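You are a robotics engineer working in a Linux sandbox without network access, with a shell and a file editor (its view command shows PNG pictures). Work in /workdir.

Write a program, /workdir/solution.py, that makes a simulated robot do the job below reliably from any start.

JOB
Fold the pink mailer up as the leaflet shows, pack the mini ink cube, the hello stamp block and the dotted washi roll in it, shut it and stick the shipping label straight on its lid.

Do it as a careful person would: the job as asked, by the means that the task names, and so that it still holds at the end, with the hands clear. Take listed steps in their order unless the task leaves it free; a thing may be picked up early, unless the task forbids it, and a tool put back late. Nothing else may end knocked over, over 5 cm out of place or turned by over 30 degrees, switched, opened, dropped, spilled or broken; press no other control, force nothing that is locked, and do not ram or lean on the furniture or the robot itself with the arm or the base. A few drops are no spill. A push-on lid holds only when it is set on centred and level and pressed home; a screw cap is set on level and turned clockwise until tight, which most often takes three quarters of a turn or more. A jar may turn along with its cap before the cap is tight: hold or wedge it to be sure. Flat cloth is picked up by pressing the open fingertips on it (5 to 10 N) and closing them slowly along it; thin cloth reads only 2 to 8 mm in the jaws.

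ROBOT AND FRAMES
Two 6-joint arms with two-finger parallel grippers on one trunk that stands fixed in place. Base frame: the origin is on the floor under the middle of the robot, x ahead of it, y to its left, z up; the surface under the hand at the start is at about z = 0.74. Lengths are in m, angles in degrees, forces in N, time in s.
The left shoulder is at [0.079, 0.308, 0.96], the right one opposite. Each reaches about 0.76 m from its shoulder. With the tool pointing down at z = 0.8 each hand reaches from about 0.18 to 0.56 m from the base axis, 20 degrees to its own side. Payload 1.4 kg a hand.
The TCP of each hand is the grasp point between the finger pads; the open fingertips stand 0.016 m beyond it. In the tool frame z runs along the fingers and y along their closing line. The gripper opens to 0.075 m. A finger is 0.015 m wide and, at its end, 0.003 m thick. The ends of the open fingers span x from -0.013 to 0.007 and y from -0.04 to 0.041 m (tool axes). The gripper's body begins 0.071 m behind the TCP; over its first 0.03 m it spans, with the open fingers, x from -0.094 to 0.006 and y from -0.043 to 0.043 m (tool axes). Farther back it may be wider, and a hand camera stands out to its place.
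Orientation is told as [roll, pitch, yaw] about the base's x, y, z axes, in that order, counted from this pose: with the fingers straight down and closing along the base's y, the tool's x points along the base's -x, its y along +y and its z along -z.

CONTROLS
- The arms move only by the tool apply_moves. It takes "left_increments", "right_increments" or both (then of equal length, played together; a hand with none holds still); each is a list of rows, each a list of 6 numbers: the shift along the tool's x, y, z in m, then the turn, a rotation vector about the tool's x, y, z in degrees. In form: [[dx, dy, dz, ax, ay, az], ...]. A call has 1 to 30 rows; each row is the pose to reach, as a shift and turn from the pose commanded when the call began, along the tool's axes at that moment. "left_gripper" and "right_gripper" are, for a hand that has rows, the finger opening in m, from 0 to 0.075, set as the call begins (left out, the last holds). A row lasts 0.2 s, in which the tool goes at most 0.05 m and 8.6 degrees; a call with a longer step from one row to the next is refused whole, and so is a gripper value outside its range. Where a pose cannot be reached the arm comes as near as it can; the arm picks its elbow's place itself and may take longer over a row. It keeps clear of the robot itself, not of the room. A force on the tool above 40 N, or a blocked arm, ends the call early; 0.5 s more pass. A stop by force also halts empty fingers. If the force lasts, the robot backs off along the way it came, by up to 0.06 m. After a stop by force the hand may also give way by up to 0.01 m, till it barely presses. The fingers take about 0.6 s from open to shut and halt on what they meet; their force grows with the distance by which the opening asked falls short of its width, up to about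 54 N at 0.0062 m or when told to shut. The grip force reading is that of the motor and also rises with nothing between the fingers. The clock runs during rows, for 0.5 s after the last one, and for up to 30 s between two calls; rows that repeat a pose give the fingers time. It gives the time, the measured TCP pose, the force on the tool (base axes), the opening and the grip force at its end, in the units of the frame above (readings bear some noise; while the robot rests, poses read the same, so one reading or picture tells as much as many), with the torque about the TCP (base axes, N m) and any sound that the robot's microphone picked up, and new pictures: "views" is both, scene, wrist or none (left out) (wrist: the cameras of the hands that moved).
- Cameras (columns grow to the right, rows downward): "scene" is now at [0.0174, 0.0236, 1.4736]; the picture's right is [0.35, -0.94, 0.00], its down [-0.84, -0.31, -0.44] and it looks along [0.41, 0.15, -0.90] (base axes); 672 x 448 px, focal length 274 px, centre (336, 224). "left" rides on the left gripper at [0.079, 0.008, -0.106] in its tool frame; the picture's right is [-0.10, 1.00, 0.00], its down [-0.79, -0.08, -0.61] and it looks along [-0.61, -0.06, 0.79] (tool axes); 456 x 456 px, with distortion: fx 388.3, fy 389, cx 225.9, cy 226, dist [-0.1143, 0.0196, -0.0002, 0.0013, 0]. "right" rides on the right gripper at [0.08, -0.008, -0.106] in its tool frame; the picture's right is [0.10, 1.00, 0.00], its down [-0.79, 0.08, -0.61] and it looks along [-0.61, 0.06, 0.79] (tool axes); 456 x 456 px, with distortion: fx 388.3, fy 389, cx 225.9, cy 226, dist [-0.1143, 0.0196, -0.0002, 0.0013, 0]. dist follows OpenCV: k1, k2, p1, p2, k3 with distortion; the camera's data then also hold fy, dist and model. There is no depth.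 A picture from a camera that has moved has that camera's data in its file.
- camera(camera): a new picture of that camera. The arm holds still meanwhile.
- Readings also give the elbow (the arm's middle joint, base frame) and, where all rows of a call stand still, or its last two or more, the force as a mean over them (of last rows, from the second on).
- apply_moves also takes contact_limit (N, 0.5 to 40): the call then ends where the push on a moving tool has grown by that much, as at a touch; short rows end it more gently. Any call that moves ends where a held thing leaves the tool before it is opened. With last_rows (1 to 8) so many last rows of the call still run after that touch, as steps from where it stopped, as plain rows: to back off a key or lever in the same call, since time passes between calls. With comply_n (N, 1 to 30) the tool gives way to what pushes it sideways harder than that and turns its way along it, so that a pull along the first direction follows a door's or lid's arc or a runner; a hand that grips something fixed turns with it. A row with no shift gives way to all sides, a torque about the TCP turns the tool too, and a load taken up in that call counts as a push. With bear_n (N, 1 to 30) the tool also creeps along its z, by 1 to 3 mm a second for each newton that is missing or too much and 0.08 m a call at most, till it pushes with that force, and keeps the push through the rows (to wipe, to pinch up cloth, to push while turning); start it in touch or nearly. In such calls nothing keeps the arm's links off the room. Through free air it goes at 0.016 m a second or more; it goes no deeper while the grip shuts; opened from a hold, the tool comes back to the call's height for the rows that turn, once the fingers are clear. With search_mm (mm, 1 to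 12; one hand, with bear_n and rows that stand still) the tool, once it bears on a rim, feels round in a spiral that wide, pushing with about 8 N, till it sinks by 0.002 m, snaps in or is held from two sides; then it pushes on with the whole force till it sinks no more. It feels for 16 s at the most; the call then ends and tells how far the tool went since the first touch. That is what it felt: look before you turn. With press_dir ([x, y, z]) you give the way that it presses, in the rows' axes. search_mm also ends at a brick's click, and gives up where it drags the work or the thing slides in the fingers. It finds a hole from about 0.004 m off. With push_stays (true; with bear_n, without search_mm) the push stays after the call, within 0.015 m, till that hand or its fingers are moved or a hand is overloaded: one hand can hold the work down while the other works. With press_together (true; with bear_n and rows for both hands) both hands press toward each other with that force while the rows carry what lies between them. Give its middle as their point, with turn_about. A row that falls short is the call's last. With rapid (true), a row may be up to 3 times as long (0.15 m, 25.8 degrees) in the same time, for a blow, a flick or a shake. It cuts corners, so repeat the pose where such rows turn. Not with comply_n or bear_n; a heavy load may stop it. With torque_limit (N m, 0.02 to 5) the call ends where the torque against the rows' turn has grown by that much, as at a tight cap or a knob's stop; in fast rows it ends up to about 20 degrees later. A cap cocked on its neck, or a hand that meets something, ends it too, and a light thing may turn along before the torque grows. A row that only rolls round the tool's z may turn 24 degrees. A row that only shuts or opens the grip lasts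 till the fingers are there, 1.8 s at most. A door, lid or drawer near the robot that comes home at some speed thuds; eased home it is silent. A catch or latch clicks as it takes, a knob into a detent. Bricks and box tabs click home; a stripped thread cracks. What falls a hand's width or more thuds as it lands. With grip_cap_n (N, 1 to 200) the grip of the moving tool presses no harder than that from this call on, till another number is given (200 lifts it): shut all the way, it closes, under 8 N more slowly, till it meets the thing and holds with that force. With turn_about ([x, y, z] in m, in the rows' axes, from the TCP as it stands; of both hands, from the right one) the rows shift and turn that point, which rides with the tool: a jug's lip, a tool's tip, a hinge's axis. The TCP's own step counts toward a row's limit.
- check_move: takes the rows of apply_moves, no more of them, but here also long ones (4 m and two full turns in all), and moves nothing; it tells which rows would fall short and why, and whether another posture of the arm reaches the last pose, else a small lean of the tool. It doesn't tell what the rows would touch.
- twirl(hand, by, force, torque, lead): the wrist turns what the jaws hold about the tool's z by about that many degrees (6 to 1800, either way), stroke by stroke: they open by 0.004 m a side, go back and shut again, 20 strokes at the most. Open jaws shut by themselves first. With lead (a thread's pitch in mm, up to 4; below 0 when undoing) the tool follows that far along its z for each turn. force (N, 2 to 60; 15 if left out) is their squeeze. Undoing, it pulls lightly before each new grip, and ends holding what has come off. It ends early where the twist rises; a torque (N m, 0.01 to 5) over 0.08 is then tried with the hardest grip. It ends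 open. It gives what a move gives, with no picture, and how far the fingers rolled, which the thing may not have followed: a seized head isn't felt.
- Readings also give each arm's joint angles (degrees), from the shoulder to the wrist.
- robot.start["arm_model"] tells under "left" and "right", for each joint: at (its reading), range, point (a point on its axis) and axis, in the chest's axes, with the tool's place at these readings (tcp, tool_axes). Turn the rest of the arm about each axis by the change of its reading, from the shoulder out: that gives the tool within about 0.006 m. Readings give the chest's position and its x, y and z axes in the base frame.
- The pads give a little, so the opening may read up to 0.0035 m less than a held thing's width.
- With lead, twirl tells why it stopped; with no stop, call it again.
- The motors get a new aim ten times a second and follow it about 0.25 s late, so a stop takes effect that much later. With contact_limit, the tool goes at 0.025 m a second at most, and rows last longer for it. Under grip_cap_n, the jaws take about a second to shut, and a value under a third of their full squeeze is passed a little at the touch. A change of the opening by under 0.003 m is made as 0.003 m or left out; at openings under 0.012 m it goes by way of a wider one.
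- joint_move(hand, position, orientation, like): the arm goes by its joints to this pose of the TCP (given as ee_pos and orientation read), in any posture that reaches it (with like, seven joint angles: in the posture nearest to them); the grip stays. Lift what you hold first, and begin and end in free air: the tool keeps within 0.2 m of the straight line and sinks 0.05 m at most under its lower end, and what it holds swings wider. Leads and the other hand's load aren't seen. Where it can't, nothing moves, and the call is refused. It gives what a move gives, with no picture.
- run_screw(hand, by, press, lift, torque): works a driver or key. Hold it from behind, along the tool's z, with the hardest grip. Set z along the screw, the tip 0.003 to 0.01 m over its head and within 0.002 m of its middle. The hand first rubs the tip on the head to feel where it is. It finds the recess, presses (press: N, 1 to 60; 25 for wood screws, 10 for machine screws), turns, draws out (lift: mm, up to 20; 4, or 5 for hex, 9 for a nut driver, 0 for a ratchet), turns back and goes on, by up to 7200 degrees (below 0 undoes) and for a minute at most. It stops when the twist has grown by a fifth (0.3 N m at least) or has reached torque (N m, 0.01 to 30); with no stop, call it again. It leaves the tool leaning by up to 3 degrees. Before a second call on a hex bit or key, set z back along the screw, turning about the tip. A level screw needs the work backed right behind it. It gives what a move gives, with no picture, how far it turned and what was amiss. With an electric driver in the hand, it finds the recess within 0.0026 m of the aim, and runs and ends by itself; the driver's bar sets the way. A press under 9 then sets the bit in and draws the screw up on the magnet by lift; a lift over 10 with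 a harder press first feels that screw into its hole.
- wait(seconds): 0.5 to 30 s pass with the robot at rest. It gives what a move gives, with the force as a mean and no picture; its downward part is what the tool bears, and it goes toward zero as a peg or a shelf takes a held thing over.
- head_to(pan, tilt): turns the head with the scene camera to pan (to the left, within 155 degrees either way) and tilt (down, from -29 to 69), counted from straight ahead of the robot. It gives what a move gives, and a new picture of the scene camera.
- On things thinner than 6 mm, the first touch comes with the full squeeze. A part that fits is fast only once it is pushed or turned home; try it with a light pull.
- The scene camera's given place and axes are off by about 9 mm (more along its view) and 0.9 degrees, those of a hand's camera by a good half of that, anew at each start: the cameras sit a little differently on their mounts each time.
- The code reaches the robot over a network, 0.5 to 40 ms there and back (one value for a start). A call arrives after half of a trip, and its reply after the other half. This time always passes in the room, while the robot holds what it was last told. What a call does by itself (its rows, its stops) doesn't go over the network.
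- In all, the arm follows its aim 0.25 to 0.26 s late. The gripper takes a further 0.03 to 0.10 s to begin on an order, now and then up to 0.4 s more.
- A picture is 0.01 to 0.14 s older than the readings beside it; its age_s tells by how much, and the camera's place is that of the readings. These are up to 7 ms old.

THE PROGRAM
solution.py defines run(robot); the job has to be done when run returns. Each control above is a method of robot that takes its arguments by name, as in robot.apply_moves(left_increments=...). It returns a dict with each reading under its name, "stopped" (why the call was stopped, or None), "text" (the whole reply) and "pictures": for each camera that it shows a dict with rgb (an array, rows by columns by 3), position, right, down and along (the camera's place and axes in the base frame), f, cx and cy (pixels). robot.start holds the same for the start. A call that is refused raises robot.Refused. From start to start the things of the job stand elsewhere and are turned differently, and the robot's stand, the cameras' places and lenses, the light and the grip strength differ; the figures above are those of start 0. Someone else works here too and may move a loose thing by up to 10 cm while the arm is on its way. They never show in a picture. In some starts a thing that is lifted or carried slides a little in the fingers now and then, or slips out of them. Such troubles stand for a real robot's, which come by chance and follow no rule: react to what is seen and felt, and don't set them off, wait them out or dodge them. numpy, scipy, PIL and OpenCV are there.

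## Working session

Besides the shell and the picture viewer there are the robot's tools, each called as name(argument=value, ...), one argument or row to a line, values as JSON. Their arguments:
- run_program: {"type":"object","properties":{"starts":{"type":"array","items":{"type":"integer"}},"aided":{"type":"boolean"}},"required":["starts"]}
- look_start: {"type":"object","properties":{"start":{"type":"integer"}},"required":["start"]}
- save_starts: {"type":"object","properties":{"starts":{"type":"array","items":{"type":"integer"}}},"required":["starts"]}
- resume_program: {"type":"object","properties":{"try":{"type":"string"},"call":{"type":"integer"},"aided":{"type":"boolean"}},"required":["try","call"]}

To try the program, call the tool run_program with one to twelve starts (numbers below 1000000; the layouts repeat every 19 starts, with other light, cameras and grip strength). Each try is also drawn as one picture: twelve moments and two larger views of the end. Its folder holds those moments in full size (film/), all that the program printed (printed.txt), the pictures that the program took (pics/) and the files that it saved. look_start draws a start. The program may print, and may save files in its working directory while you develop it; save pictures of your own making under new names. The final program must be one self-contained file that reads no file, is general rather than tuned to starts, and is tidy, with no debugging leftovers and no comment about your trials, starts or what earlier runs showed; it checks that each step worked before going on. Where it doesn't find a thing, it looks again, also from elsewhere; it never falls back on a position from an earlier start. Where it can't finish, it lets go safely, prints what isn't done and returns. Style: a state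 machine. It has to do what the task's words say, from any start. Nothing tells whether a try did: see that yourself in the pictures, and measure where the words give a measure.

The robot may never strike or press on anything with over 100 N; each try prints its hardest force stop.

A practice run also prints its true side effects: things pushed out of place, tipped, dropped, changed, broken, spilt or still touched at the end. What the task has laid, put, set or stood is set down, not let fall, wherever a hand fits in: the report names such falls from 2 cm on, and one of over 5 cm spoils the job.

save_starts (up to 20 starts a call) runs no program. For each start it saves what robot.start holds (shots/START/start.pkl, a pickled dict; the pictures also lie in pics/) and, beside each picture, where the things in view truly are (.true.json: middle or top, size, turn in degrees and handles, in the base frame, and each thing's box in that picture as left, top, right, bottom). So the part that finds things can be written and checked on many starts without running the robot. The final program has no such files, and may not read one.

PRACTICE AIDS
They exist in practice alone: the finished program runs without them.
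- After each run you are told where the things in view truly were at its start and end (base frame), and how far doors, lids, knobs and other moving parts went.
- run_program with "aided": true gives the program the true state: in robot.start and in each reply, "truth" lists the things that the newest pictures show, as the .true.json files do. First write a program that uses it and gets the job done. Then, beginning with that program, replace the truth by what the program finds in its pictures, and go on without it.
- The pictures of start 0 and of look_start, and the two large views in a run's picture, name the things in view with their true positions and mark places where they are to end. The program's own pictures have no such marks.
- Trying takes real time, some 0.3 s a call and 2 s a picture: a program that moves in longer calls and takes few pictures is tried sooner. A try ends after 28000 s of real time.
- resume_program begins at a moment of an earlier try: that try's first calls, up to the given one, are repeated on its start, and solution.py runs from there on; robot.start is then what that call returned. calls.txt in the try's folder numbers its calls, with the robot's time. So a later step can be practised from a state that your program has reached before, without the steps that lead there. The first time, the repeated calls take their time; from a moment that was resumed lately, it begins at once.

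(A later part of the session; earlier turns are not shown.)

```bash
cd /workdir && dev/py - <<'E'
from at import *
for r,n in (('79.101',600),('79.103',685)):
    job=job_at(r,n); hand=job.helper; room=job.room; print(r,job.label_style,hand.name)
    pts=np.vstack([room.fixed,room.other_arm(hand.name)])
    def ra(pose):
        q, spare = job.body.joints_for(hand.name, hand.world(pose))
        return round(min(2 * spare, room.room_at(hand.name, [q], 0, pts)))
    spot = (LABEL_PLACE + (26,0,0)) * (1, SIDE[hand.name], 1)
    for cs in (90,112,135,157,180):
        print('  ',cs,[[ra(stance(spot,cs,(lean,tw))) for lean in (15,28,40,50)] for tw in (75,60,45,30)])
E
```

```text
79.101 (-1, -10) left
   90 [[-3, -4, -1, 1], [-1, 4, 5, 11], [3, 11, 14, -5], [5, 4, -40, -55]]
   112 [[-1, 1, 1, 1], [3, 6, 10, 10], [7, 10, 10, -16], [8, -6, -38, -74]]
   135 [[-7, -3, 8, 7], [-4, -6, 14, 20], [2, 2, 5, -33], [7, -16, -44, -85]]
   157 [[-3, -4, -4, 5], [3, -6, -8, 6], [7, 4, 4, -32], [9, -16, -45, -86]]
   180 [[1, 0, -7, -8], [6, 3, -2, -5], [8, 11, 8, -25], [9, -6, -37, -75]]
79.103 (-1, -10) left
   90 [[-6, -5, -8, -4], [-2, 0, 5, 11], [0, 7, 9, -22], [2, -22, -64, -102]]
   112 [[-6, 0, -2, 0], [-1, 4, 7, 11], [3, 8, -12, -27], [-8, -42, -83, -121]]
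   135 [[-4, -4, 6, 6], [-5, -8, 12, 17], [-1, -2, -16, -40], [-11, -51, -93, -130]]
   157 [[-9, -9, -6, 6], [-4, -5, -8, 6], [-6, -4, -16, -42], [-8, -49, -91, -129]]
   180 [[-5, -10, -7, -11], [-1, -6, -8, -9], [-2, 2, -11, -32], [0, -35, -78, -116]]
```

```bash
cd /workdir && cat src/35_things.py; sed -n 76,182p src/30_vision.py; n=$(grep "^== .* take_label" runs/079_start101/log.txt | cut -d' ' -f2); W=130 dev/lg 79.101 $n 600
```

```text
# ---------------------------------------------------------------------------------------------
# The other things, and finding them

MAT = vec(210, 400)  # half its depth and width


def spread_out(points, plans):
    """The points of a thing for each (x, y, yaw) of it."""
    flat = np.outer(np.exp(1j * np.radians(plans[:, 2])), points[:, 0] + 1j * points[:, 1])
    heights = np.broadcast_to(points[:, 2], flat.shape)
    return np.stack([flat.real + plans[:, :1], flat.imag + plans[:, 1:2], heights], axis=-1)


def best_plan(score, guess, reach, shift, twist, angle):
    """The best (x, y, yaw) within reach and twist of a guess, in steps of shift and angle."""
    shifts = np.arange(-np.ceil(reach / shift), np.ceil(reach / shift) + 1) * shift
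    plans = guess + lattice(shifts, shifts, np.arange(-np.ceil(twist / angle), np.ceil(twist / angle) + 1) * angle)
    return plans[np.concatenate([score(part) for part in np.array_split(plans, len(plans) // 1000 + 1)]).argmax()]


def border(half, grow, height, count=12):
    """Points round a rectangle, each moved outward by grow."""
    run = np.linspace(-0.85, 0.85, count)
    return np.vstack([lattice(run * half[0], vec(1, -1) * (half[1] + grow), [height]),
                      lattice(vec(1, -1) * (half[0] + grow), run * half[1], [height])])


def find_mat(view, image):
    """The mat's pose, x away from the robot, from the evidence of green in a picture."""
    ground = lattice(range(0, 800, 10), range(-700, 700, 10), [0])
    green = ground[view.read(image, ground) > 0.5]
    require(len(green) > 400, "the mat is not in sight")
    guess, reach, twist = vec(*np.median(green, axis=0)), 200, 80
    for shift, angle in ((25, 5), (6, 1), (1.5, 0.3)):
        inner, outer = (np.vstack([border(MAT, sign * k * shift, 0, 20) for k in (1, 2)]) for sign in (-1, 1))
        guess = best_plan(lambda plans: np.minimum(view.read(image, spread_out(inner, plans)),
                                                   -view.read(image, spread_out(outer, plans))).sum(axis=1),
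                          guess, reach, shift, twist, angle)
        reach, twist = shift, angle
    return lying(*guess)


class Thing:
    """A thing with a flat top of one colour. Its pose lies under its middle, x along its length."""

    def __init__(self, name, tint, size, symmetry, ground=("green", "pink")):
        self.name, self.tint, self.symmetry, self.ground = name, tint, symmetry, ground
        self.half, self.height = vec(*size[:2]) / 2, size[2]
        self.radius = self.half[0] if symmetry < 90 else norm(self.half)
        self.pose = None

    def outline(self, grow, height):
        if self.symmetry >= 90:
            return border(self.half, grow, height)
        angles = np.arange(0, 360, 7.5)
        return np.c_[(self.radius + grow) * cos(angles), (self.radius + grow) * sin(angles), np.full(48, height)]

    def points(self):
        return place(self.pose, np.vstack([self.outline(grow, self.height - drop)[::2]
                                           for grow, drop in ((1, 0), (1, 10), (-10, 0))]))

    def spot(self, view, hidden, mat, level):
        """Roughly where on the mat the picture shows a patch of the thing's colour and size, or None."""
        xs, ys = (np.arange(-half - 10, half + 10, 2.0) for half in MAT)
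        points = place(mat, lattice(xs, ys, [level + self.height])).reshape(len(xs), len(ys), 3)
        tinted = view.read(view.tinted(self.tint) * (1 - hidden), points)
        near, wide = (cv2.GaussianBlur(tinted, (0, 0), self.half[1] / k, borderType=cv2.BORDER_CONSTANT) for k in (3, 1))
        ground, shown = (cv2.blur(view.read(image * (1.0 - hidden), points), (60, 60))
                         for image in (sum(map(view.tinted, self.ground)), 1.0))
        share = (near - wide) * np.clip(ground / (0.3 * shown + 0.01), 0, 1) ** 2
        moved = 0 if self.pose is None else norm(points[..., :2] - self.pose[:2, 3])
        best = (share / (1 + moved / 200)).argmax()
        return points.reshape(-1, 3)[best] if share.flat[best] > (0.25 if self.tint == "white" else 0.1) else None

    def find(self, view, hidden, mat, level=0.0):
        """Fits the outline of the thing's top to a picture. Tells whether it is there."""
        spot = self.spot(view, hidden, mat, level)
        if spot is None:
            return False
        red, green, _ = cv2.split(np.sqrt(view.colours(0.8)))
        pixel, shown = norm(spot - view.pose[:3, 3]) / view.focal[0], 1.0 - hidden

        def contrast(plans, width):
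            inner, outer = (spread_out(self.outline(sign * width, spot[2]), plans) for sign in (-1, 1))
            steps = [view.read(image, inner) - view.read(image, outer) for image in (red, green)]
            return np.tanh(np.hypot(*steps) / 5) * view.read(shown, inner) * view.read(shown, outer)

        plan, reach, twist = vec(*spot[:2], plan_of(mat)[2]), self.radius * 0.6, self.symmetry / 2
        for shift, angle in ((2.0, 5.0), (0.6, 1.5), (0.2, 0.4)):
            plan = best_plan(lambda plans: contrast(plans, max(shift, pixel)).sum(axis=1), plan, reach, shift, twist, angle)
            reach, twist = shift, angle
        found = (contrast(plan[None], 1.5 * max(1.0, pixel)) > 0.2).mean() > 0.6
        if found:
            self.pose = lying(*plan, level)
        return found


class Item(Thing):
    """A thing to pack, with its place in the mailer and the hand's lean that gets it there past the lid."""

    def __init__(self, name, tint, size, symmetry, berth, lean):
        super().__init__(name, tint, size, symmetry)
        self.berth, self.lean = frame((*berth, CARD)), lean

    def grasp(self, side, lean):
        """The hand's pose in the item's frame, across its width."""
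        return lying(0, 0, side) @ stance((3, 0, 3 + 6 * abs(sin(lean))), 180, (lean, 180))


    for a, b, radius in arm_drums(hand, chain)[:4]:
        along = (points - a) @ unit(b - a)
        beside = norm(points - a - np.outer(along, unit(b - a))) - radius
        least = np.maximum(np.maximum(-along, along - norm(b - a)), beside).min(initial=least)
    return least


# ---------------------------------------------------------------------------------------------
# Pictures

TINTS = {  # hue, how far it may be off, least saturation
    "green": (146, 26, 0.18), "pink": (352, 20, 0.12), "teal": (179, 13, 0.42), "tan": (42, 17, 0.16),
    "purple": (274, 26, 0.18),
}


class View:
    """One picture, its lens, and the robot's state when it was taken."""

    def __init__(self, name, picture, joints, swings, gaps):
        self.name, self.rgb = name, np.asarray(picture["rgb"])
        self.joints, self.swings, self.gaps = joints, swings, gaps
        self.focal = vec(picture["f"], picture.get("fy", picture["f"]))
        self.centre = vec(picture["cx"], picture["cy"])
        self.dist = np.asarray(picture.get("dist", np.zeros(5)), float)
        self.given = frame(to_world(picture["position"]), np.array([picture[k] for k in ("right", "down", "along")]).T)
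        self.pose = self.given

    def project(self, points):
        """Pixels of world points; those behind or far beside the camera land well outside the picture."""
        local = (np.asarray(points, float) - self.pose[:3, 3]) @ self.pose[:3, :3]
        flat = local[..., :2] / np.maximum(local[..., 2:], 1.0)
        k1, k2, p1, p2, _ = self.dist
        r2 = np.minimum((flat ** 2).sum(axis=-1, keepdims=True), 2.0)
        skew = 2 * np.clip(flat @ vec(p2, p1), -0.01, 0.01)[..., None]
        return self.centre + self.focal * (flat * (1 + k1 * r2 + k2 * r2 ** 2 + skew) + r2 * vec(p2, p1))

    def rays(self, pixels):
        flat = ((np.asarray(pixels, float) - self.centre) / self.focal).reshape(-1, 1, 2)
        flat = cv2.undistortPoints(flat, np.eye(3), self.dist)[:, 0]
        return np.c_[flat, np.ones(len(flat))] @ self.pose[:3, :3].T

    def on_level(self, pixels, height):
        rays, eye = self.rays(pixels), self.pose[:3, 3]
        return eye + rays * ((height - eye[2]) / np.minimum(rays[:, 2:], -1e-3))

    def inside(self, pixels, margin=0):
        return ((pixels >= margin) & (pixels < vec(*self.rgb.shape[1::-1]) - 1 - margin)).all(axis=-1)

    def colours(self, blur):
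        return cv2.GaussianBlur(self.rgb.astype(np.float32), (0, 0), blur)

    def tinted(self, name):
        """1 where the picture shows the named colour, else 0."""
        hue, richness, value = cv2.split(cv2.cvtColor(self.colours(0.7), cv2.COLOR_RGB2HSV))
        if name == "white":
            return np.float32((richness < 0.12) & (value > 150))
        if name == "black":
            return np.float32(value < 100) * (1 - self.tinted("green"))
        middle, spread, least = TINTS[name]
        return np.float32((np.abs(wrap(hue - middle)) < spread) & (richness > least) & (value > 35))

    def read(self, image, points):
        """An image's values at world points; 0 outside the picture."""
        pixels = self.project(points)
        return sample(image, pixels) * self.inside(pixels)

    def mask_of(self, lumps, grow):
        mask = np.zeros(self.rgb.shape[:2], np.uint8)
        for lump in lumps:
            ahead = (lump - self.pose[:3, 3]) @ self.pose[:3, 2] > 15
            if ahead.sum() >= 3:
                cv2.fillConvexPoly(mask, cv2.convexHull(self.project(lump[ahead]).round().astype(np.int32)), 1)
        return cv2.dilate(mask, np.ones((2 * grow + 1, 2 * grow + 1), np.uint8))


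def sample(image, pixels, order=1):
    return map_coordinates(image, [pixels[..., 1], pixels[..., 0]], order=order, mode="nearest")


def redness(colours):
    """Above zero on the pink card, near zero on grey things, below zero on the green mat."""
    return (colours[..., 0] - colours[..., 1]) / (colours[..., 0] + colours[..., 1] + 20)


def find_fingertips(views):
    """Pixels of the two open fingertips' corners, from pictures with differing backgrounds."""
    view = views[0]
    bright = np.percentile([v.colours(0.6).max(axis=2) for v in views], 85, axis=0)
    to_camera = view.pose @ inverse(CAMERA_MOUNT[view.name])
    across, along = np.meshgrid(np.arange(20, 60, 0.1), np.arange(-22, 18, 0.1))
    pixels = []
    for s in (1, -1):
        grid = view.project(place(to_camera, np.stack([np.full_like(across, 6), s * across, along], axis=-1)))
        patch = sample(bright, grid)
        level = (np.percentile(patch[:60], 8) + np.percentile(patch[100:], 60)) / 2
        _, labels = cv2.connectedComponents((patch < level).astype(np.uint8))
        if not labels[0].any():
            return None
        finger = labels == np.bincount(labels[0][labels[0] > 0]).argmax()
        end = np.flatnonzero(finger.sum(axis=1) > 4).max()
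        if not 35 < end < len(patch) - 5 or finger[end - 30].sum() > 75:
            return None
        pixels.append(grid[end, np.flatnonzero(finger[end - 30]).max() - 15])
    return np.array(pixels)


[574] look lrs box [360.3  37.8  -2. ] T353,33,-2 agr 0.92 196/102/305 front=88(89) back=90(91) lid=94~3(92) flap=89(88) lo=89(90)
== 574 take_label left f0 t=865.4
[575] let_go r[8 -78 57] e[-1.8 2 0.7] F[0 -1 0] g0.0 front:89 lo:90 :T353,34,-2
[576] let_go r[6 -80 77] e[-3.3 0.4 0.1] F[1 -0 0] g0.0 rfe:89
[577] travel l[2 225 124] e[1.7 0.5 -1.1] F[-0 -0 1] g75.0 
[579] travel r[-0 -325 138] e[1 1.4 1.2] F[1 -1 -1] g30.0 
[580] find white r [ 401.9 -287.6    1.7] (array([ 396., -290.,   75.]), -89.0, 0)
[581] take_label r[19 -326 73] e[-2.6 -0.5 -2.1] F[0 0 0] g30.0 
[585] take_label r[34 -326 81] e[0 -0.9 0.3] F[-1 1 0] g30.0 white:396,-290,77,-89
[586] take_label r[28 -326 73] e[-3.7 -1.2 -4.7] F[-1 0 2] g16.0 white:396,-290,76,-89
[587] take_label r[33 -327 85] e[3 -2.2 7.6] F[4 -1 -5] g0.5 white:400,-290,85,-89
[588] take_label r[33 -327 84] e[2.5 -1.7 7.5] F[4 -2 -6] g0.5 
[589] take_label r[44 -325 155] e[0.4 -0.6 0.2] F[-0 -0 0] g0.5 white:402,-289,136,-88 t53
== 589 lay_label right f0 t=889.0
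[590] lay_label r[3 -21 153] e[-0.3 -1.3 0.3] F[0 0 -0] g0.5 white:373,16,128,-92 t54
[591] find white s NOT FOUND (array([373.,  16., 128.]), -92.0, 54)
[594] look lrs box [360.1  35.5  -1.8] T353,34,-2 agr 0.97 230/136/125 front=88(89) back=90(91) lid=91(92) flap=89(88) lo=89(90) l
[595] lay_label r[3 -20 118] e[0.2 0.5 -0.1] F[0 -0 -0] g0.5 :T353,34,-2 white:372,15,94,-92 t54
[598] look lrs box [360.   35.5  -1.7] T353,34,-2 agr 0.98 219/113/70 front=88(89) back=90(91) lid=91(92) flap=89(88) lo=89(90) lt
[599] lay_label r[3 -20 107] e[-0.6 -0 -0.3] F[0 -0 -0] g0.5 white:373,14,85,-92 t50
[600] lay_label r[-18 -19 67] e[1.3 0.7 0.9] F[0 -0 -0] g0.5 :T352,34,-2 white:361,15,63,-91 t3
== 600 leave_label right f0 t=899.5
```

```bash
cd /workdir && sed -n 1,30p src/10_geometry.py && dev/py - <<'E'
from ed import *
redef("def hold_label(", '''
def hold_label(hand):
    spot = (LABEL_PLACE + 26 * EX) * (1, SIDE[hand.name], 1)
    poses = [stance(spot, camera_side, (lean, towards), at=(6, 0, 0))
             for camera_side, lean, towards in lattice((90, 112, 135), (15, 28, 40, 47), (90, 72, 58, 45))]
    press_on(hand, "label", hand.roomiest(poses), 0, 11)
''')
redef("    def room_at(self, pose)", '''
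    def roomiest(self, poses):
        """The pose in which the shut hand is clearest of its limits, the room and the other arm."""
        points = np.vstack([self.room.fixed, self.room.other_arm(self.name)])
        solutions = [self.body.joints_for(self.name, self.world(pose)) for pose in poses]
        return poses[np.argmax([min(spare, self.room.room_at(self.name, [q], 0, points)) for q, spare in solutions])]
''')
sub('''(-5, 55), (-10, 80))), speed=30)
        return "lay_label"
''','''(-5, 55), (-10, 80))), speed=30)
        body.move(name, self.tracker.box @ laying(style, 53, 50), speed=80)
        require(not room.sees(label, body.view("scene")), "the label has stayed on its feeder")
        return "lay_label"
''')
sub('''        body.move(name, self.tracker.box @ laying(style, 53, 50), speed=80)
        require(not self.room.sees(self.room.label, body.view("scene")), "the label has stayed on its feeder")
''','')
sub('''    TRIES = 4
''','''    TRIES, VISITS = 4, 16  # how often a state may fail in a row, and how often it may be entered
    PARTS = {"pack": "folding the mailer up", "wing": "packing it", "take_label": "shutting it",
             "done": "sticking the label on"}  # each is complete once that state is reached
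''')
sub('''        self.state, self.failures = "survey", 0
''','''        self.state, self.failures, self.history = "survey", 0, []
''')
sub('''        print("The mailer is folded, packed, shut and labelled.")
''','''        return "done"

    def done(self):
        print("The mailer is folded, packed, shut and labelled.")
''')
redef("    def step(self)", '''
    def give_up(self):
        for action in (self.recover, self.worker.back_off, self.helper.back_off, self.park):
            with contextlib.suppress(Trouble):
                action()
        print("Not done:", ", ".join(part for state, part in self.PARTS.items() if state not in self.history))

    def step(self):
        self.history.append(self.state)
        try:
            require(self.history.count(self.state) <= self.VISITS, "this is getting nowhere")
            if self.failures:
                self.recover()
            self.state, self.failures = getattr(self, self.state)(), 0
        except Trouble as trouble:
            print(f"{self.state}: {trouble}")
            self.failures += 1
            if self.failures == self.TRIES:
                self.state, self.failures = "give_up", 0
''')
sub("import functools\n","import contextlib\nimport functools\n")
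E
dev/py dev/build.py dev fail=6
```

```text
"""Folds a card mailer, packs three things in it, shuts it and labels it."""
import functools
import itertools
import re

import cv2
import numpy as np
from scipy.ndimage import map_coordinates
from scipy.spatial import ConvexHull
from scipy.spatial.transform import Rotation

# Lengths are in mm and angles in degrees. The world frame is the base frame with z = 0 on the mat.
MAT_HEIGHT = 749.0
HANDS = ("left", "right")
SIDE = {"left": 1, "right": -1}
OTHER = {"left": "right", "right": "left"}
EX, EY, EZ = np.eye(3)
DOWN = np.diag([-1.0, 1.0, -1.0])
TIP_BEYOND_TCP = 16.0
OPEN = 75.0


class Trouble(Exception):
    """A step did not work."""


def require(condition, complaint):
    if not condition:
        raise Trouble(complaint)
```

run_program(
  starts=[116,117,119,120,123,126],
  aided=true,
)

```text
start 116: the program ran to its end; ended at 196 s after 103 calls; force stops 0; side effects: none; picture: runs/084_start116/film.png
truly, at the start (base frame, m): pink mailer middle [0.341, 0.043, 0.75], turned -93.0 degrees; mini ink cube middle [0.498, 0.384, 0.758], turned -16.0 degrees; pink mailer inside top [0.345, 0.043, 0.752], turned -93.0 degrees; hello stamp block middle [0.541, 0.198, 0.758], turned -128.0 degrees; dotted washi roll middle [0.28, 0.331, 0.757], turned 128.0 degrees; shipping label middle [0.396, -0.226, 0.824], turned -89.0 degrees; pink mailer right front ear middle [0.26, -0.055, 0.75], turned to -0.0 degrees (shut 90.0, open 0.0); pink mailer front wall middle [0.263, 0.047, 0.75], turned to 0.0 degrees (shut 90.0, open 0.0); pink mailer right outer wall middle [0.336, -0.067, 0.75], turned to 0.0 degrees (shut 90.0, open 0.0); pink mailer left inner wall middle [0.349, 0.212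, 0.75], turned to -0.0 degrees (shut 90.0, open 0.0); pink mailer right wall top middle [0.335, -0.097, 0.75], turned to -0.0 degrees (shut 90.0, open 0.0); pink mailer left wall top middle [0.348, 0.183, 0.75], turned to -0.0 degrees (shut 90.0, open 0.0); pink mailer right inner wall middle [0.333, -0.125, 0.75], turned to -0.0 degrees (shut 90.0, open 0.0); pink mailer left front ear middle [0.269, 0.149, 0.75], turned to -0.0 degrees (shut 90.0, open 0.0); pink mailer left outer wall middle [0.346, 0.153, 0.75], turned to 0.0 degrees (shut 90.0, open 0.0); pink mailer right back ear middle [0.413, -0.063, 0.75], turned to 0.0 degrees (shut 90.0, open 0.0)
truly, at the end (base frame, m): pink mailer middle [0.341, 0.043, 0.75], turned -93.0 degrees; mini ink cube middle [0.498, 0.384, 0.758], turned -16.0 degrees; pink mailer inside top [0.345, 0.043, 0.752], turned -93.0 degrees; hello stamp block middle [0.541, 0.198, 0.758], turned -128.0 degrees; dotted washi roll middle [0.28, 0.331, 0.757], turned 128.0 degrees; shipping label middle [0.396, -0.226, 0.824], turned -89.0 degrees; label feeder middle [0.442, -0.225, 0.786], turned -89.0 degrees; pink mailer right inner wall middle [0.333, -0.125, 0.75], turned to -0.0 degrees (shut 90.0, open 0.0); pink mailer left inner wall middle [0.349, 0.212, 0.75], turned to -0.0 degrees (shut 90.0, open 0.0); pink mailer right wall top middle [0.335, -0.097, 0.75], turned to -0.0 degrees (shut 90.0, open 0.0); pink mailer left wall top middle [0.348, 0.183, 0.75], turned to -0.0 degrees (shut 90.0, open 0.0); pink mailer right outer wall middle [0.336, -0.067, 0.75], turned to 0.0 degrees (shut 90.0, open 0.0); pink mailer right front ear middle [0.26, -0.055, 0.75], turned to -0.0 degrees (shut 90.0, open 0.0); pink mailer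 left front ear middle [0.269, 0.149, 0.75], turned to -0.0 degrees (shut 90.0, open 0.0); pink mailer left outer wall middle [0.346, 0.153, 0.75], turned to 0.0 degrees (shut 90.0, open 0.0); pink mailer right back ear middle [0.413, -0.063, 0.75], turned to 0.0 degrees (shut 90.0, open 0.0)
truly, parts that move: pink mailer right front ear turns from 90 (shut) to 0 (open) degrees: -0 at the start, -0 to -0 on the way, -0 at the end; pink mailer front wall turns from 90 (shut) to 0 (open) degrees: 0 at the start, 0 to 0 on the way, 0 at the end; pink mailer right outer wall turns from 90 (shut) to 0 (open) degrees: 0 at the start, 0 to 0 on the way, 0 at the end; pink mailer left inner wall turns from 90 (shut) to 0 (open) degrees: -0 at the start, -0 to -0 on the way, -0 at the end; pink mailer right wall top turns from 90 (shut) to 0 (open) degrees: -0 at the start, -0 to -0 on the way, -0 at the end; pink mailer left wall top turns from 90 (shut) to 0 (open) degrees: -0 at the start, -0 to -0 on the way, -0 at the end; pink mailer right inner wall turns from 90 (shut) to 0 (open) degrees: -0 at the start, -0 to -0 on the way, -0 at the end; pink mailer left front ear turns from 90 (shut) to 0 (open) degrees: -0 at the start, -0 to -0 on the way, -0 at the end
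calibrate: the right camera cannot get near the mailer
calibrate: the right camera cannot get near the mailer
calibrate: the right camera cannot get near the mailer
calibrate: the right camera cannot get near the mailer
Not done: folding the mailer up, packing it, shutting it, sticking the label on

start 117: the program ran to its end; ended at 632 s after 558 calls; force stops 0; side effects: none; picture: runs/084_start117/film.png
truly, at the start (base frame, m): pink mailer middle [0.244, 0.058, 0.75], turned -89.0 degrees; mini ink cube middle [0.448, 0.404, 0.758], turned -136.0 degrees; pink mailer inside top [0.248, 0.058, 0.752], turned -89.0 degrees; hello stamp block middle [0.343, 0.413, 0.758], turned -12.0 degrees; dotted washi roll middle [0.476, 0.325, 0.757], turned -48.0 degrees; shipping label middle [0.339, -0.256, 0.824], turned -89.0 degrees; pink mailer back wall middle [0.322, 0.059, 0.75], turned to -0.0 degrees (shut 90.0, open 0.0); green project mat middle [0.319, 0.059, 0.744], turned -89.0 degrees; pink mailer right outer wall middle [0.246, -0.052, 0.75], turned to 0.0 degrees (shut 90.0, open 0.0); pink mailer right back ear middle [0.322, -0.044, 0.75], turned to 0.0 degrees (shut 90.0, open 0.0); pink mailer right wall top middle [0.246, -0.082, 0.75], turned to -0.0 degrees (shut 90.0, open 0.0); pink mailer front wall middle [0.167, 0.057, 0.75], turned to 0.0 degrees (shut 90.0, open 0.0); pink mailer lid middle [0.399, 0.06, 0.75], turned to -0.0 degrees (shut 90.0, open 0.0); pink mailer right lid wing middle [0.401, -0.031, 0.75], turned to 0.0 degrees (shut 90.0, open 0.0); pink mailer right inner wall middle [0.247, -0.111, 0.75], turned to -0.0 degrees (shut 90.0, open 0.0); pink mailer left back ear middle [0.319, 0.161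, 0.75], turned to 0.0 degrees (shut 90.0, open 0.0)
truly, at the end (base frame, m): pink mailer middle [0.271, 0.063, 0.75], turned -95.0 degrees; mini ink cube middle [0.448, 0.404, 0.758], turned -136.0 degrees; pink mailer inside top [0.275, 0.063, 0.752], turned -95.0 degrees; hello stamp block middle [0.343, 0.413, 0.758], turned -12.0 degrees; dotted washi roll middle [0.476, 0.325, 0.757], turned -48.0 degrees; shipping label middle [0.339, -0.256, 0.824], turned -89.0 degrees; label feeder middle [0.385, -0.255, 0.786], turned -89.0 degrees; pink mailer left inner wall middle [0.287, 0.231, 0.751], turned to -0.0 degrees (shut 90.0, open 0.0); pink mailer left wall top middle [0.285, 0.202, 0.75], turned to 0.0 degrees (shut 90.0, open 0.0); pink mailer left outer wall middle [0.282, 0.173, 0.75], turned to 0.0 degrees (shut 90.0, open 0.0); pink mailer right inner wall middle [0.256, -0.105, 0.75], turned to -0.0 degrees (shut 90.0, open 0.0); pink mailer left front ear middle [0.205, 0.172, 0.751], turned to 0.0 degrees (shut 90.0, open 0.0); pink mailer left back ear middle [0.357, 0.158, 0.751], turned to 0.1 degrees (shut 90.0, open 0.0); pink mailer right wall top middle [0.258, -0.076, 0.75], turned to -0.0 degrees (shut 90.0, open 0.0); pink mailer right outer wall middle [0.261, -0.046, 0.75], turned to 0.0 degrees (shut 90.0, open 0.0); pink mailer right back ear middle [0.338, -0.046, 0.75], turned to 0.0 degrees (shut 90.0, open 0.0)
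truly, parts that move: pink mailer back wall turns from 90 (shut) to 0 (open) degrees: -0 at the start, -0 to -0 on the way, 0 at the end; pink mailer right outer wall turns from 90 (shut) to 0 (open) degrees: 0 at the start, 0 to 0 on the way, 0 at the end; pink mailer right back ear turns from 90 (shut) to 0 (open) degrees: 0 at the start, 0 to 0 on the way, 0 at the end; pink mailer right wall top turns from 90 (shut) to 0 (open) degrees: -0 at the start, -0 to -0 on the way, -0 at the end; pink mailer front wall turns from 90 (shut) to 0 (open) degrees: 0 at the start, 0 to 0 on the way, 0 at the end; pink mailer lid turns from 90 (shut) to 0 (open) degrees: -0 at the start, -0 to -0 on the way, -0 at the end; pink mailer right lid wing turns from 90 (shut) to 0 (open) degrees: 0 at the start, 0 to 0 on the way, 0 at the end; pink mailer right inner wall turns from 90 (shut) to 0 (open) degrees: -0 at the start, -0 to -0 on the way, -0 at the end
calibrate: the left camera does not show its fingertips
calibrate: the left camera does not show its fingertips
square_up: the mailer does not come to lie square
square_up: the mailer does not come to lie square
square_up: the mailer does not come to lie square
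square_up: the mailer does not come to lie square
Not done: folding the mailer up, packing it, shutting it, sticking the label on

start 119: the program ran to its end; ended at 757 s after 557 calls; force stops 0; side effects: none; picture: runs/084_start119/film.png
truly, at the start (base frame, m): pink mailer middle [0.287, -0.031, 0.75], turned -90.0 degrees; mini ink cube middle [0.496, 0.133, 0.758], turned -40.0 degrees; pink mailer inside top [0.291, -0.031, 0.752], turned -90.0 degrees; hello stamp block middle [0.27, 0.34, 0.758], turned 53.0 degrees; dotted washi roll middle [0.304, 0.22, 0.757], turned 138.0 degrees; shipping label middle [0.378, -0.345, 0.824], turned -90.0 degrees; pink mailer left inner wall middle [0.287, 0.138, 0.75], turned to -0.0 degrees (shut 90.0, open 0.0); pink mailer left wall top middle [0.287, 0.109, 0.75], turned to -0.0 degrees (shut 90.0, open 0.0); pink mailer left back ear middle [0.363, 0.072, 0.75], turned to 0.0 degrees (shut 90.0, open 0.0); pink mailer left outer wall middle [0.287, 0.079, 0.75], turned to 0.0 degrees (shut 90.0, open 0.0); pink mailer left lid wing middle [0.442, 0.061, 0.75], turned to 0.0 degrees (shut 90.0, open 0.0); pink mailer right outer wall middle [0.287, -0.141, 0.75], turned to 0.0 degrees (shut 90.0, open 0.0); pink mailer right front ear middle [0.211, -0.133, 0.75], turned to -0.0 degrees (shut 90.0, open 0.0); pink mailer right wall top middle [0.287, -0.17, 0.75], turned to -0.0 degrees (shut 90.0, open 0.0); pink mailer front wall middle [0.209, -0.031, 0.75], turned to 0.0 degrees (shut 90.0, open 0.0); pink mailer left front ear middle [0.21, 0.072, 0.75], turned to -0.0 degrees (shut 90.0, open 0.0)
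truly, at the end (base frame, m): pink mailer middle [0.36, -0.031, 0.75], turned -90.0 degrees; mini ink cube middle [0.488, 0.23, 0.758], turned 0.0 degrees; pink mailer inside top [0.364, -0.031, 0.752], turned -90.0 degrees; hello stamp block middle [0.27, 0.34, 0.758], turned 53.0 degrees; dotted washi roll middle [0.406, 0.217, 0.757], turned 144.0 degrees; shipping label middle [0.378, -0.345, 0.824], turned -90.0 degrees; label feeder middle [0.424, -0.345, 0.786], turned -90.0 degrees; pink mailer right inner wall middle [0.361, -0.148, 0.796], turned to 7.3 degrees (shut 90.0, open 0.0); pink mailer right wall top middle [0.361, -0.163, 0.771], turned to 94.3 degrees (shut 90.0, open 0.0); pink mailer right lid wing middle [0.413, -0.122, 0.854], turned to 0.0 degrees (shut 90.0, open 0.0); pink mailer right outer wall middle [0.361, -0.139, 0.759], turned to 19.3 degrees (shut 90.0, open 0.0); pink mailer left lid wing middle [0.412, 0.06, 0.854], turned to 0.0 degrees (shut 90.0, open 0.0); pink mailer right front ear middle [0.331, -0.11, 0.776], turned to 92.2 degrees (shut 90.0, open 0.0); pink mailer left wall top middle [0.36, 0.049, 0.804], turned to 79.7 degrees (shut 90.0, open 0.0); pink mailer left outer wall middle [0.36, 0.053, 0.777], turned to 89.6 degrees (shut 90.0, open 0.0); pink mailer right back ear middle [0.39, -0.11, 0.776], turned to 92.9 degrees (shut 90.0, open 0.0)
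truly, parts that move: pink mailer left inner wall turns from 90 (shut) to 0 (open) degrees: -0 at the start, -0 to 110.1 on the way, 99.3 at the end; pink mailer left wall top turns from 90 (shut) to 0 (open) degrees: -0 at the start, -0 to 98.7 on the way, 79.7 at the end; pink mailer left back ear turns from 90 (shut) to 0 (open) degrees: 0 at the start, -19.7 to 151.6 on the way, 89.4 at the end; pink mailer left outer wall turns from 90 (shut) to 0 (open) degrees: 0 at the start, 0 to 90.5 on the way, 89.6 at the end; pink mailer left lid wing turns from 90 (shut) to 0 (open) degrees: 0 at the start, 0 to 0 on the way, 0 at the end; pink mailer right outer wall turns from 90 (shut) to 0 (open) degrees: 0 at the start, -1.3 to 90.5 on the way, 19.3 at the end; pink mailer right front ear turns from 90 (shut) to 0 (open) degrees: -0 at the start, -0 to 155.4 on the way, 92.2 at the end; pink mailer right wall top turns from 90 (shut) to 0 (open) degrees: -0 at the start, -0.2 to 158.1 on the way, 94.3 at the end
side_wall: the inner wall does not go down
side_wall: the side wall did not lock
side_wall: the side wall did not lock
side_wall: the side wall did not lock
Not done: folding the mailer up, packing it, shutting it, sticking the label on

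start 120: the program ran to its end; ended at 946 s after 643 calls; force stops 0; side effects: none; picture: runs/084_start120/film.png
truly, at the start (base frame, m): pink mailer middle [0.377, 0.034, 0.75], turned 155.0 degrees; mini ink cube middle [0.418, 0.385, 0.758], turned -140.0 degrees; pink mailer inside top [0.376, 0.03, 0.752], turned 155.0 degrees; hello stamp block middle [0.264, 0.382, 0.758], turned 72.0 degrees; dotted washi roll middle [0.537, 0.18, 0.757], turned -10.0 degrees; shipping label middle [0.396, -0.29, 0.824], turned -89.0 degrees; pink mailer right front ear middle [0.318, 0.147, 0.75], turned to -0.0 degrees (shut 90.0, open 0.0); label feeder middle [0.441, -0.289, 0.786], turned -89.0 degrees; pink mailer front wall middle [0.411, 0.104, 0.75], turned to 0.0 degrees (shut 90.0, open 0.0); pink mailer right inner wall middle [0.225, 0.106, 0.75], turned to -0.0 degrees (shut 90.0, open 0.0); pink mailer right wall top middle [0.251, 0.093, 0.75], turned to -0.0 degrees (shut 90.0, open 0.0); pink mailer right outer wall middle [0.278, 0.081, 0.75], turned to 0.0 degrees (shut 90.0, open 0.0); pink mailer tuck flap middle [0.28, -0.172, 0.75], turned to -0.0 degrees (shut 90.0, open 0.0); green project mat middle [0.374, 0.024, 0.744], turned -89.0 degrees; pink mailer left lid wing middle [0.394, -0.145, 0.75], turned to 0.0 degrees (shut 90.0, open 0.0); pink mailer right back ear middle [0.252, 0.008, 0.75], turned to 0.0 degrees (shut 90.0, open 0.0)
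truly, at the end (base frame, m): shipping label middle [0.363, 0.022, 0.803], turned -89.0 degrees; label feeder middle [0.442, -0.289, 0.786], turned -89.0 degrees; pink mailer left wall top middle [0.354, 0.12, 0.804], turned to 80.0 degrees (shut 90.0, open 0.0); pink mailer left inner wall middle [0.354, 0.116, 0.779], turned to 99.1 degrees (shut 90.0, open 0.0); pink mailer right wall top middle [0.357, -0.04, 0.804], turned to 79.9 degrees (shut 90.0, open 0.0); pink mailer right outer wall middle [0.357, -0.044, 0.777], turned to 89.6 degrees (shut 90.0, open 0.0); pink mailer right inner wall middle [0.357, -0.037, 0.779], turned to 99.2 degrees (shut 90.0, open 0.0)
truly, parts that move: pink mailer right front ear turns from 90 (shut) to 0 (open) degrees: -0 at the start, -0 to 157.1 on the way, 89.4 at the end; pink mailer front wall turns from 90 (shut) to 0 (open) degrees: 0 at the start, 0 to 90.3 on the way, 89.3 at the end; pink mailer right inner wall turns from 90 (shut) to 0 (open) degrees: -0 at the start, -0 to 110.4 on the way, 99.2 at the end; pink mailer right wall top turns from 90 (shut) to 0 (open) degrees: -0 at the start, -0.2 to 99.4 on the way, 79.9 at the end; pink mailer right outer wall turns from 90 (shut) to 0 (open) degrees: 0 at the start, -0.1 to 90.5 on the way, 89.6 at the end; pink mailer tuck flap turns from 90 (shut) to 0 (open) degrees: -0 at the start, -0 to 113.9 on the way, 88 at the end; pink mailer left lid wing turns from 90 (shut) to 0 (open) degrees: 0 at the start, 0 to 159.5 on the way, 94.7 at the end; pink mailer right back ear turns from 90 (shut) to 0 (open) degrees: 0 at the start, -10.3 to 150.8 on the way, 90.7 at the end
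take_label: the label is not on its feeder
take_label: the label is not on its feeder
The mailer is folded, packed, shut and labelled.

start 123: the program ran to its end; ended at 631 s after 455 calls; force stops 1, the hardest at 40 N; side effects: none; picture: runs/084_start123/film.png
truly, at the start (base frame, m): pink mailer middle [0.394, 0.002, 0.75], turned -89.0 degrees; mini ink cube middle [0.301, 0.192, 0.758], turned -7.0 degrees; pink mailer inside top [0.398, 0.002, 0.752], turned -89.0 degrees; hello stamp block middle [0.609, 0.216, 0.758], turned 114.0 degrees; dotted washi roll middle [0.438, 0.296, 0.757], turned -146.0 degrees; shipping label middle [0.489, -0.312, 0.824], turned -89.0 degrees; pink mailer right front ear middle [0.319, -0.101, 0.75], turned to -0.0 degrees (shut 90.0, open 0.0); pink mailer front wall middle [0.317, 0.001, 0.75], turned to 0.0 degrees (shut 90.0, open 0.0); pink mailer right outer wall middle [0.396, -0.108, 0.75], turned to 0.0 degrees (shut 90.0, open 0.0); pink mailer right wall top middle [0.396, -0.138, 0.75], turned to -0.0 degrees (shut 90.0, open 0.0); pink mailer right inner wall middle [0.397, -0.167, 0.75], turned to -0.0 degrees (shut 90.0, open 0.0); pink mailer left front ear middle [0.316, 0.103, 0.75], turned to -0.0 degrees (shut 90.0, open 0.0); pink mailer right back ear middle [0.472, -0.099, 0.75], turned to 0.0 degrees (shut 90.0, open 0.0); pink mailer back wall middle [0.473, 0.003, 0.75], turned to -0.0 degrees (shut 90.0, open 0.0); green project mat middle [0.469, 0.003, 0.744], turned -89.0 degrees; pink mailer left outer wall middle [0.393, 0.112, 0.75], turned to 0.0 degrees (shut 90.0, open 0.0)
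truly, at the end (base frame, m): pink mailer middle [0.353, 0.014, 0.75], turned -92.0 degrees; mini ink cube middle [0.366, 0.321, 0.758], turned 0.0 degrees; pink mailer inside top [0.357, 0.014, 0.752], turned -92.0 degrees; hello stamp block middle [0.608, 0.262, 0.758], turned -180.0 degrees; dotted washi roll middle [0.438, 0.296, 0.757], turned -146.0 degrees; shipping label middle [0.49, -0.312, 0.824], turned -89.0 degrees; label feeder middle [0.535, -0.311, 0.786], turned -89.0 degrees; pink mailer left lid wing middle [0.405, 0.103, 0.854], turned to 0.0 degrees (shut 90.0, open 0.0); pink mailer right wall top middle [0.349, -0.101, 0.796], turned to 55.5 degrees (shut 90.0, open 0.0); pink mailer left wall top middle [0.356, 0.094, 0.804], turned to 79.7 degrees (shut 90.0, open 0.0); pink mailer left outer wall middle [0.356, 0.097, 0.777], turned to 89.6 degrees (shut 90.0, open 0.0); pink mailer right lid wing middle [0.399, -0.079, 0.854], turned to 0.0 degrees (shut 90.0, open 0.0); pink mailer left inner wall middle [0.355, 0.09, 0.779], turned to 99.3 degrees (shut 90.0, open 0.0); pink mailer right inner wall middle [0.35, -0.076, 0.809], turned to 48.5 degrees (shut 90.0, open 0.0); pink mailer right outer wall middle [0.35, -0.086, 0.772], turned to 52.2 degrees (shut 90.0, open 0.0); pink mailer right front ear middle [0.321, -0.064, 0.776], turned to 92.2 degrees (shut 90.0, open 0.0)
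truly, parts that move: pink mailer right front ear turns from 90 (shut) to 0 (open) degrees: -0 at the start, -0 to 155.4 on the way, 92.2 at the end; pink mailer front wall turns from 90 (shut) to 0 (open) degrees: 0 at the start, 0 to 89.7 on the way, 89.3 at the end; pink mailer right outer wall turns from 90 (shut) to 0 (open) degrees: 0 at the start, 0 to 90.5 on the way, 52.2 at the end; pink mailer right wall top turns from 90 (shut) to 0 (open) degrees: -0 at the start, -0.2 to 99.4 on the way, 55.5 at the end; pink mailer right inner wall turns from 90 (shut) to 0 (open) degrees: -0 at the start, -0 to 94 on the way, 48.5 at the end; pink mailer left front ear turns from 90 (shut) to 0 (open) degrees: -0 at the start, -0 to 149.6 on the way, 89.4 at the end; pink mailer right back ear turns from 90 (shut) to 0 (open) degrees: 0 at the start, -8.4 to 154.3 on the way, 91.5 at the end; pink mailer back wall turns from 90 (shut) to 0 (open) degrees: -0 at the start, -0 to 146.1 on the way, 90.9 at the end
side_wall: a move was cut short (stopped in row 1 (left hand): the force on the tool passed its limit at 40 N (the readings are from after the stop); the commanded pose is now the measured one)
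side_wall: the inner wall does not go down
side_wall: the inner wall does not go down
side_wall: the inner wall does not go down
Not done: folding the mailer up, packing it, shutting it, sticking the label on

start 126: the program ran to its end; ended at 712 s after 517 calls; force stops 1, the hardest at 40 N; side effects: none; picture: runs/084_start126/film.png
truly, at the start (base frame, m): pink mailer middle [0.361, 0.146, 0.75], turned -104.0 degrees; mini ink cube middle [0.25, 0.336, 0.758], turned -121.0 degrees; pink mailer inside top [0.365, 0.145, 0.752], turned -104.0 degrees; hello stamp block middle [0.501, 0.469, 0.758], turned 121.0 degrees; dotted washi roll middle [0.519, 0.283, 0.757], turned -36.0 degrees; shipping label middle [0.428, -0.197, 0.824], turned -91.0 degrees; pink mailer right inner wall middle [0.319, -0.018, 0.75], turned to -0.0 degrees (shut 90.0, open 0.0); pink mailer right wall top middle [0.326, 0.01, 0.75], turned to -0.0 degrees (shut 90.0, open 0.0); pink mailer left inner wall middle [0.403, 0.309, 0.75], turned to -0.0 degrees (shut 90.0, open 0.0); pink mailer left wall top middle [0.396, 0.281, 0.75], turned to -0.0 degrees (shut 90.0, open 0.0); pink mailer right front ear middle [0.261, 0.066, 0.75], turned to -0.0 degrees (shut 90.0, open 0.0); pink mailer right outer wall middle [0.334, 0.039, 0.75], turned to 0.0 degrees (shut 90.0, open 0.0); pink mailer left front ear middle [0.312, 0.264, 0.75], turned to -0.0 degrees (shut 90.0, open 0.0); pink mailer left outer wall middle [0.388, 0.252, 0.75], turned to 0.0 degrees (shut 90.0, open 0.0); pink mailer right back ear middle [0.41, 0.028, 0.75], turned to 0.0 degrees (shut 90.0, open 0.0); pink mailer left back ear middle [0.461, 0.226, 0.75], turned to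 0.0 degrees (shut 90.0, open 0.0)
truly, at the end (base frame, m): pink mailer middle [0.358, 0.117, 0.75], turned -91.0 degrees; mini ink cube middle [0.392, 0.402, 0.758], turned -179.0 degrees; pink mailer inside top [0.362, 0.117, 0.752], turned -91.0 degrees; hello stamp block middle [0.501, 0.469, 0.758], turned 121.0 degrees; dotted washi roll middle [0.515, 0.365, 0.757], turned -31.0 degrees; shipping label middle [0.428, -0.197, 0.824], turned -91.0 degrees; label feeder middle [0.474, -0.197, 0.786], turned -91.0 degrees; pink mailer left lid wing middle [0.412, 0.207, 0.854], turned to 0.0 degrees (shut 90.0, open 0.0); pink mailer left wall top middle [0.359, 0.197, 0.804], turned to 79.8 degrees (shut 90.0, open 0.0); pink mailer left outer wall middle [0.359, 0.2, 0.777], turned to 89.5 degrees (shut 90.0, open 0.0); pink mailer left inner wall middle [0.359, 0.193, 0.779], turned to 99.3 degrees (shut 90.0, open 0.0); pink mailer tuck flap middle [0.411, 0.116, 0.926], turned to 1.2 degrees (shut 90.0, open 0.0); pink mailer lid middle [0.411, 0.116, 0.853], turned to 1.0 degrees (shut 90.0, open 0.0); pink mailer front wall middle [0.306, 0.118, 0.777], turned to 89.3 degrees (shut 90.0, open 0.0); pink mailer right lid wing middle [0.409, 0.025, 0.854], turned to 0.0 degrees (shut 90.0, open 0.0); pink mailer right inner wall middle [0.356, 0.027, 0.808], turned to 52.2 degrees (shut 90.0, open 0.0)
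truly, parts that move: pink mailer right inner wall turns from 90 (shut) to 0 (open) degrees: -0 at the start, -0 to 97 on the way, 52.2 at the end; pink mailer right wall top turns from 90 (shut) to 0 (open) degrees: -0 at the start, -0.2 to 98.9 on the way, 54.7 at the end; pink mailer left inner wall turns from 90 (shut) to 0 (open) degrees: -0 at the start, -0 to 109.9 on the way, 99.3 at the end; pink mailer left wall top turns from 90 (shut) to 0 (open) degrees: -0 at the start, -0 to 97.8 on the way, 79.8 at the end; pink mailer right front ear turns from 90 (shut) to 0 (open) degrees: -0 at the start, -0 to 153.6 on the way, 90.9 at the end; pink mailer right outer wall turns from 90 (shut) to 0 (open) degrees: 0 at the start, 0 to 90.5 on the way, 52.1 at the end; pink mailer left front ear turns from 90 (shut) to 0 (open) degrees: -0 at the start, -0 to 151.2 on the way, 89.4 at the end; pink mailer left outer wall turns from 90 (shut) to 0 (open) degrees: 0 at the start, 0 to 90.5 on the way, 89.5 at the end
stand_back: the back wall does not stand
side_wall: a move was cut short (stopped in row 1 (left hand): the force on the tool passed its limit at 40 N (the readings are from after the stop); the commanded pose is now the measured one)
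side_wall: the inner wall does not go down
side_wall: the inner wall does not go down
side_wall: the inner wall does not go down
Not done: folding the mailer up, packing it, shutting it, sticking the label on
```

```bash
cd /workdir && dev/lg 84
```

```text
116: 6 calibrate l;!the right camera cannot get near the mailer;25 calibrate left f1;!the right camera cannot get near the mailer;48 calibrate left f2;!the right camera cannot get near the mailer;71 calibrate left f3;!the right camera cannot get near the mailer;94 give_up l;!! Not done: folding the mailer up, packing it, shutting it, sticking the label on;

117: 6 calibrate l;!the left camera does not show its fingertips;22 calibrate left f1;!the left camera does not show its fingertips;79 square_up l;!the mailer does not come to lie square;195 square_up left f1;!the mailer does not come to lie square;315 square_up left f2;!the mailer does not come to lie square;432 square_up left f3;!the mailer does not come to lie square;549 give_up l;!! Not done: folding the mailer up, packing it, shutting it, sticking the label on;

119: 383 side_wall r;!the inner wall does not go down;418 side_wall right f1;!the side wall did not lock;472 side_wall right f2;!the side wall did not lock;507 side_wall right f3;!the side wall did not lock;542 give_up r;!! Not done: folding the mailer up, packing it, shutting it, sticking the label on;

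120: 556 take_label l;!the label is not on its feeder;562 take_label right f1;!the label is not on its feeder;642 done r;!! The mailer is folded, packed, shut and labelled.;

123: 339 side_wall r;!a move was cut short (stopped in row 1 (left hand): the force on the tool passed its limit at 40 N (the readings are from after the stop); the commanded pose is now the ;370 side_wall right f1;!the inner wall does not go down;399 side_wall right f2;!the inner wall does not go down;418 side_wall right f3;!the inner wall does not go down;441 give_up r;!! Not done: folding the mailer up, packing it, shutting it, sticking the label on;

126: 210 stand_back l;!the back wall does not stand;396 side_wall r;!a move was cut short (stopped in row 1 (left hand): the force on the tool passed its limit at 40 N (the readings are from after the stop); the commanded pose is now the ;430 side_wall right f1;!the inner wall does not go down;457 side_wall right f2;!the inner wall does not go down;480 side_wall right f3;!the inner wall does not go down;503 give_up r;!! Not done: folding the mailer up, packing it, shutting it, sticking the label on;
```

```bash
cd /workdir && for s in "119 383 418" "123 339 370" "126 396 430"; do set -- $s; echo "--- $1"; G="raise_side|roll|click|call|pinch" W=135 dev/lg 84.$1 $2 $3 | sed 's/_side_wall//' | tail -18; done
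```

```text
--- 119
[402] raise r[-24 -202 13] e[-1.7 -1.2 1.4] F[0 1 -1] g0.0 
[403] raise r[-22 -122 73] e[0.3 -2.1 -2.1] F[-1 1 1] g0.0 ro:30 rt:66 ri:10
[404] raise r[-24 -116 75] e[-1.2 -3 -2.8] F[-0 2 0] g15.9 ro:39 rt:70
[405] raise r[-24 -109 71] e[-1.4 -3.7 -3.7] F[-1 1 0] g32.9 ro:48 rt:75
[406] raise r[-24 -91 58] e[-1.3 -5.4 -4.5] F[-1 1 0] g50.0 ro:63 rt:87
[407] roll r[-25 -66 65] e[-2.2 2.9 5 ] F[2 3 -5] g40.7 ro:90 rt:59 ri:4
[408] roll r[-23 -67 66] e[-0.9 2.1 5.1] F[2 1 -5] g40.7 
[409] roll r[-24 -66 65] e[-1.9 3.1 5 ] F[2 3 -5] g40.7 
[410] roll r[-24 -66 66] e[-1.3 2.8 5 ] F[2 1 -5] g40.7 
[411] roll r[-24 -66 66] e[-1.9 3.3 5.2] F[2 3 -5] g40.7 
[412] roll r[-23 -67 66] e[-1 2.3 5.2] F[2 1 -5] g40.7 
[413] roll r[-23 -64 63] e[-0.9 4.6 11.4] F[4 4 -12] g43.7 rt:66
[414] roll r[-22 -65 63] e[0 4.2 11.5] F[4 2 -12] g43.3 rt:67
[415] roll r[-23 -64 63] e[-0.8 4.9 11.3] F[4 4 -12] g43.7 
[416] roll r[-23 -64 63] e[-0.2 4.8 11.6] F[4 2 -12] g43.3 
[417] roll r[-23 -64 63] e[-0.5 5.2 11.6] F[4 4 -12] g43.7 
[418] roll r[-22 -65 63] e[0.2 4.1 11.3] F[4 2 -12] g43.3 
--- 123
[358] raise r[-24 -201 11] e[-1.5 -0.4 -0.6] F[0 0 0] g0.0 
[359] raise r[-23 -121 74] e[-0.3 -1.1 -0.6] F[0 2 -1] g0.0 ro:31 rt:65 ri:10
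[360] raise r[-23 -115 76] e[-0.7 -1.6 -1.8] F[-0 1 -0] g15.8 ro:40 rt:70
[361] raise r[-23 -108 72] e[-0.6 -2.7 -2.9] F[-1 1 0] g32.9 ro:48 rt:75
[362] raise r[-24 -88 58] e[-1.1 -2.8 -3.9] F[-1 -0 1] g49.9 ro:65 rt:86
[363] roll r[-24 -67 61] e[-1.4 1.9 0.6] F[0 1 -0] g41.5 ro:90 rt:66 ri:6
[364] roll r[-23 -65 53] e[-1.1 3.6 0.9] F[0 -0 -1] g44.6 rt:81 ri:7
[365] roll r[-24 -68 43] e[-1.2 0.6 -0.4] F[0 -0 -3] g38.9 rt:99 ri:13
[366] roll r[-22 -68 34] e[0.5 3.4 -0.3] F[-0 -1 -2] g33.8 ri:32 rbe:91
[367] roll r[-22 -69 29] e[0.1 5 2.1] F[1 -1 -3] g30.0 ri:46
[368] roll r[-22 -72 26] e[0.8 3.8 2.8] F[1 -1 -2] g25.2 ri:55 rfe:91
[369] roll r[-22 -76 27] e[0.9 3.1 6.4] F[1 0 -3] g15.1 rt:75 ri:94
  call 370 apply_moves {'stopped': 'stopped in row 1 (left hand): the force on the tool passed its limit at 40 N (the readings are from
[370] click r[-20 -76 26] e[0 0 0] F[0 0 0] g18.0 ro:89 rt:81 ri:84 rfe:89 rbe:89 :T352,14,-2 z1 t0
--- 126
[415] raise r[-23 -201 13] e[-1 -0.3 0.8] F[0 0 -1] g0.0 
[416] raise r[-21 -123 72] e[1.2 -2.9 -2.9] F[-1 1 0] g0.0 ro:28 rt:66 ri:12 :T357,117,-1
[417] raise r[-24 -116 74] e[-1.2 -2.7 -3.1] F[-0 1 -0] g16.0 ro:38 rt:71
[418] raise r[-23 -110 70] e[-1 -4.4 -5 ] F[-1 1 0] g32.8 ro:44 rt:78
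[419] raise r[-24 -91 56] e[-1.3 -5.5 -6.1] F[-0 0 0] g49.6 ro:59 rt:91 ri:11
[420] roll r[-23 -67 61] e[-0.9 1.9 0.4] F[0 1 -0] g41.2 ro:89 rt:67 ri:6
[421] roll r[-23 -66 51] e[-0.3 2.9 -0.4] F[-0 -0 -1] g44.0 rt:84 ri:8
[422] roll r[-23 -69 43] e[-0.8 0.1 -0.6] F[0 -0 -3] g39.2 ro:88 rt:99 ri:16
[423] roll r[-22 -68 36] e[0.2 3 1.4] F[0 -1 -3] g34.4 ri:34 rbe:91
[424] roll r[-23 -71 31] e[-0.2 3 4 ] F[1 -1 -4] g28.8 ro:89 rt:98 ri:49
[425] roll r[-22 -73 27] e[0.2 2.6 3.8] F[1 -1 -2] g23.6 ro:90 rt:99 ri:58 rfe:90 rbe:90
[426] roll r[-22 -76 28] e[0.8 3.2 7.8] F[1 0 -2] g15.2 rt:75 ri:94 rfe:91 rbe:91
  call 427 apply_moves {'stopped': 'stopped in row 1 (right hand): the held thing left the tool; the commanded pose is now the measured
[428] roll r[-22 -77 28] e[0.6 2.3 7.5] F[1 -2 -2] g14.0 ro:89 ri:97 rfe:89 rbe:89
[429] roll r[-22 -77 27] e[0.7 2 7.2] F[1 0 -2] g14.0 rt:74
  call 430 apply_moves {'stopped': 'stopped in row 1 (left hand): the force on the tool passed its limit at 40 N (the readings are from
[430] click r[-20 -76 26] e[0 0 0] F[0 0 0] g17.2 rt:80 ri:87 :T357,117,-1 z1 t0
```

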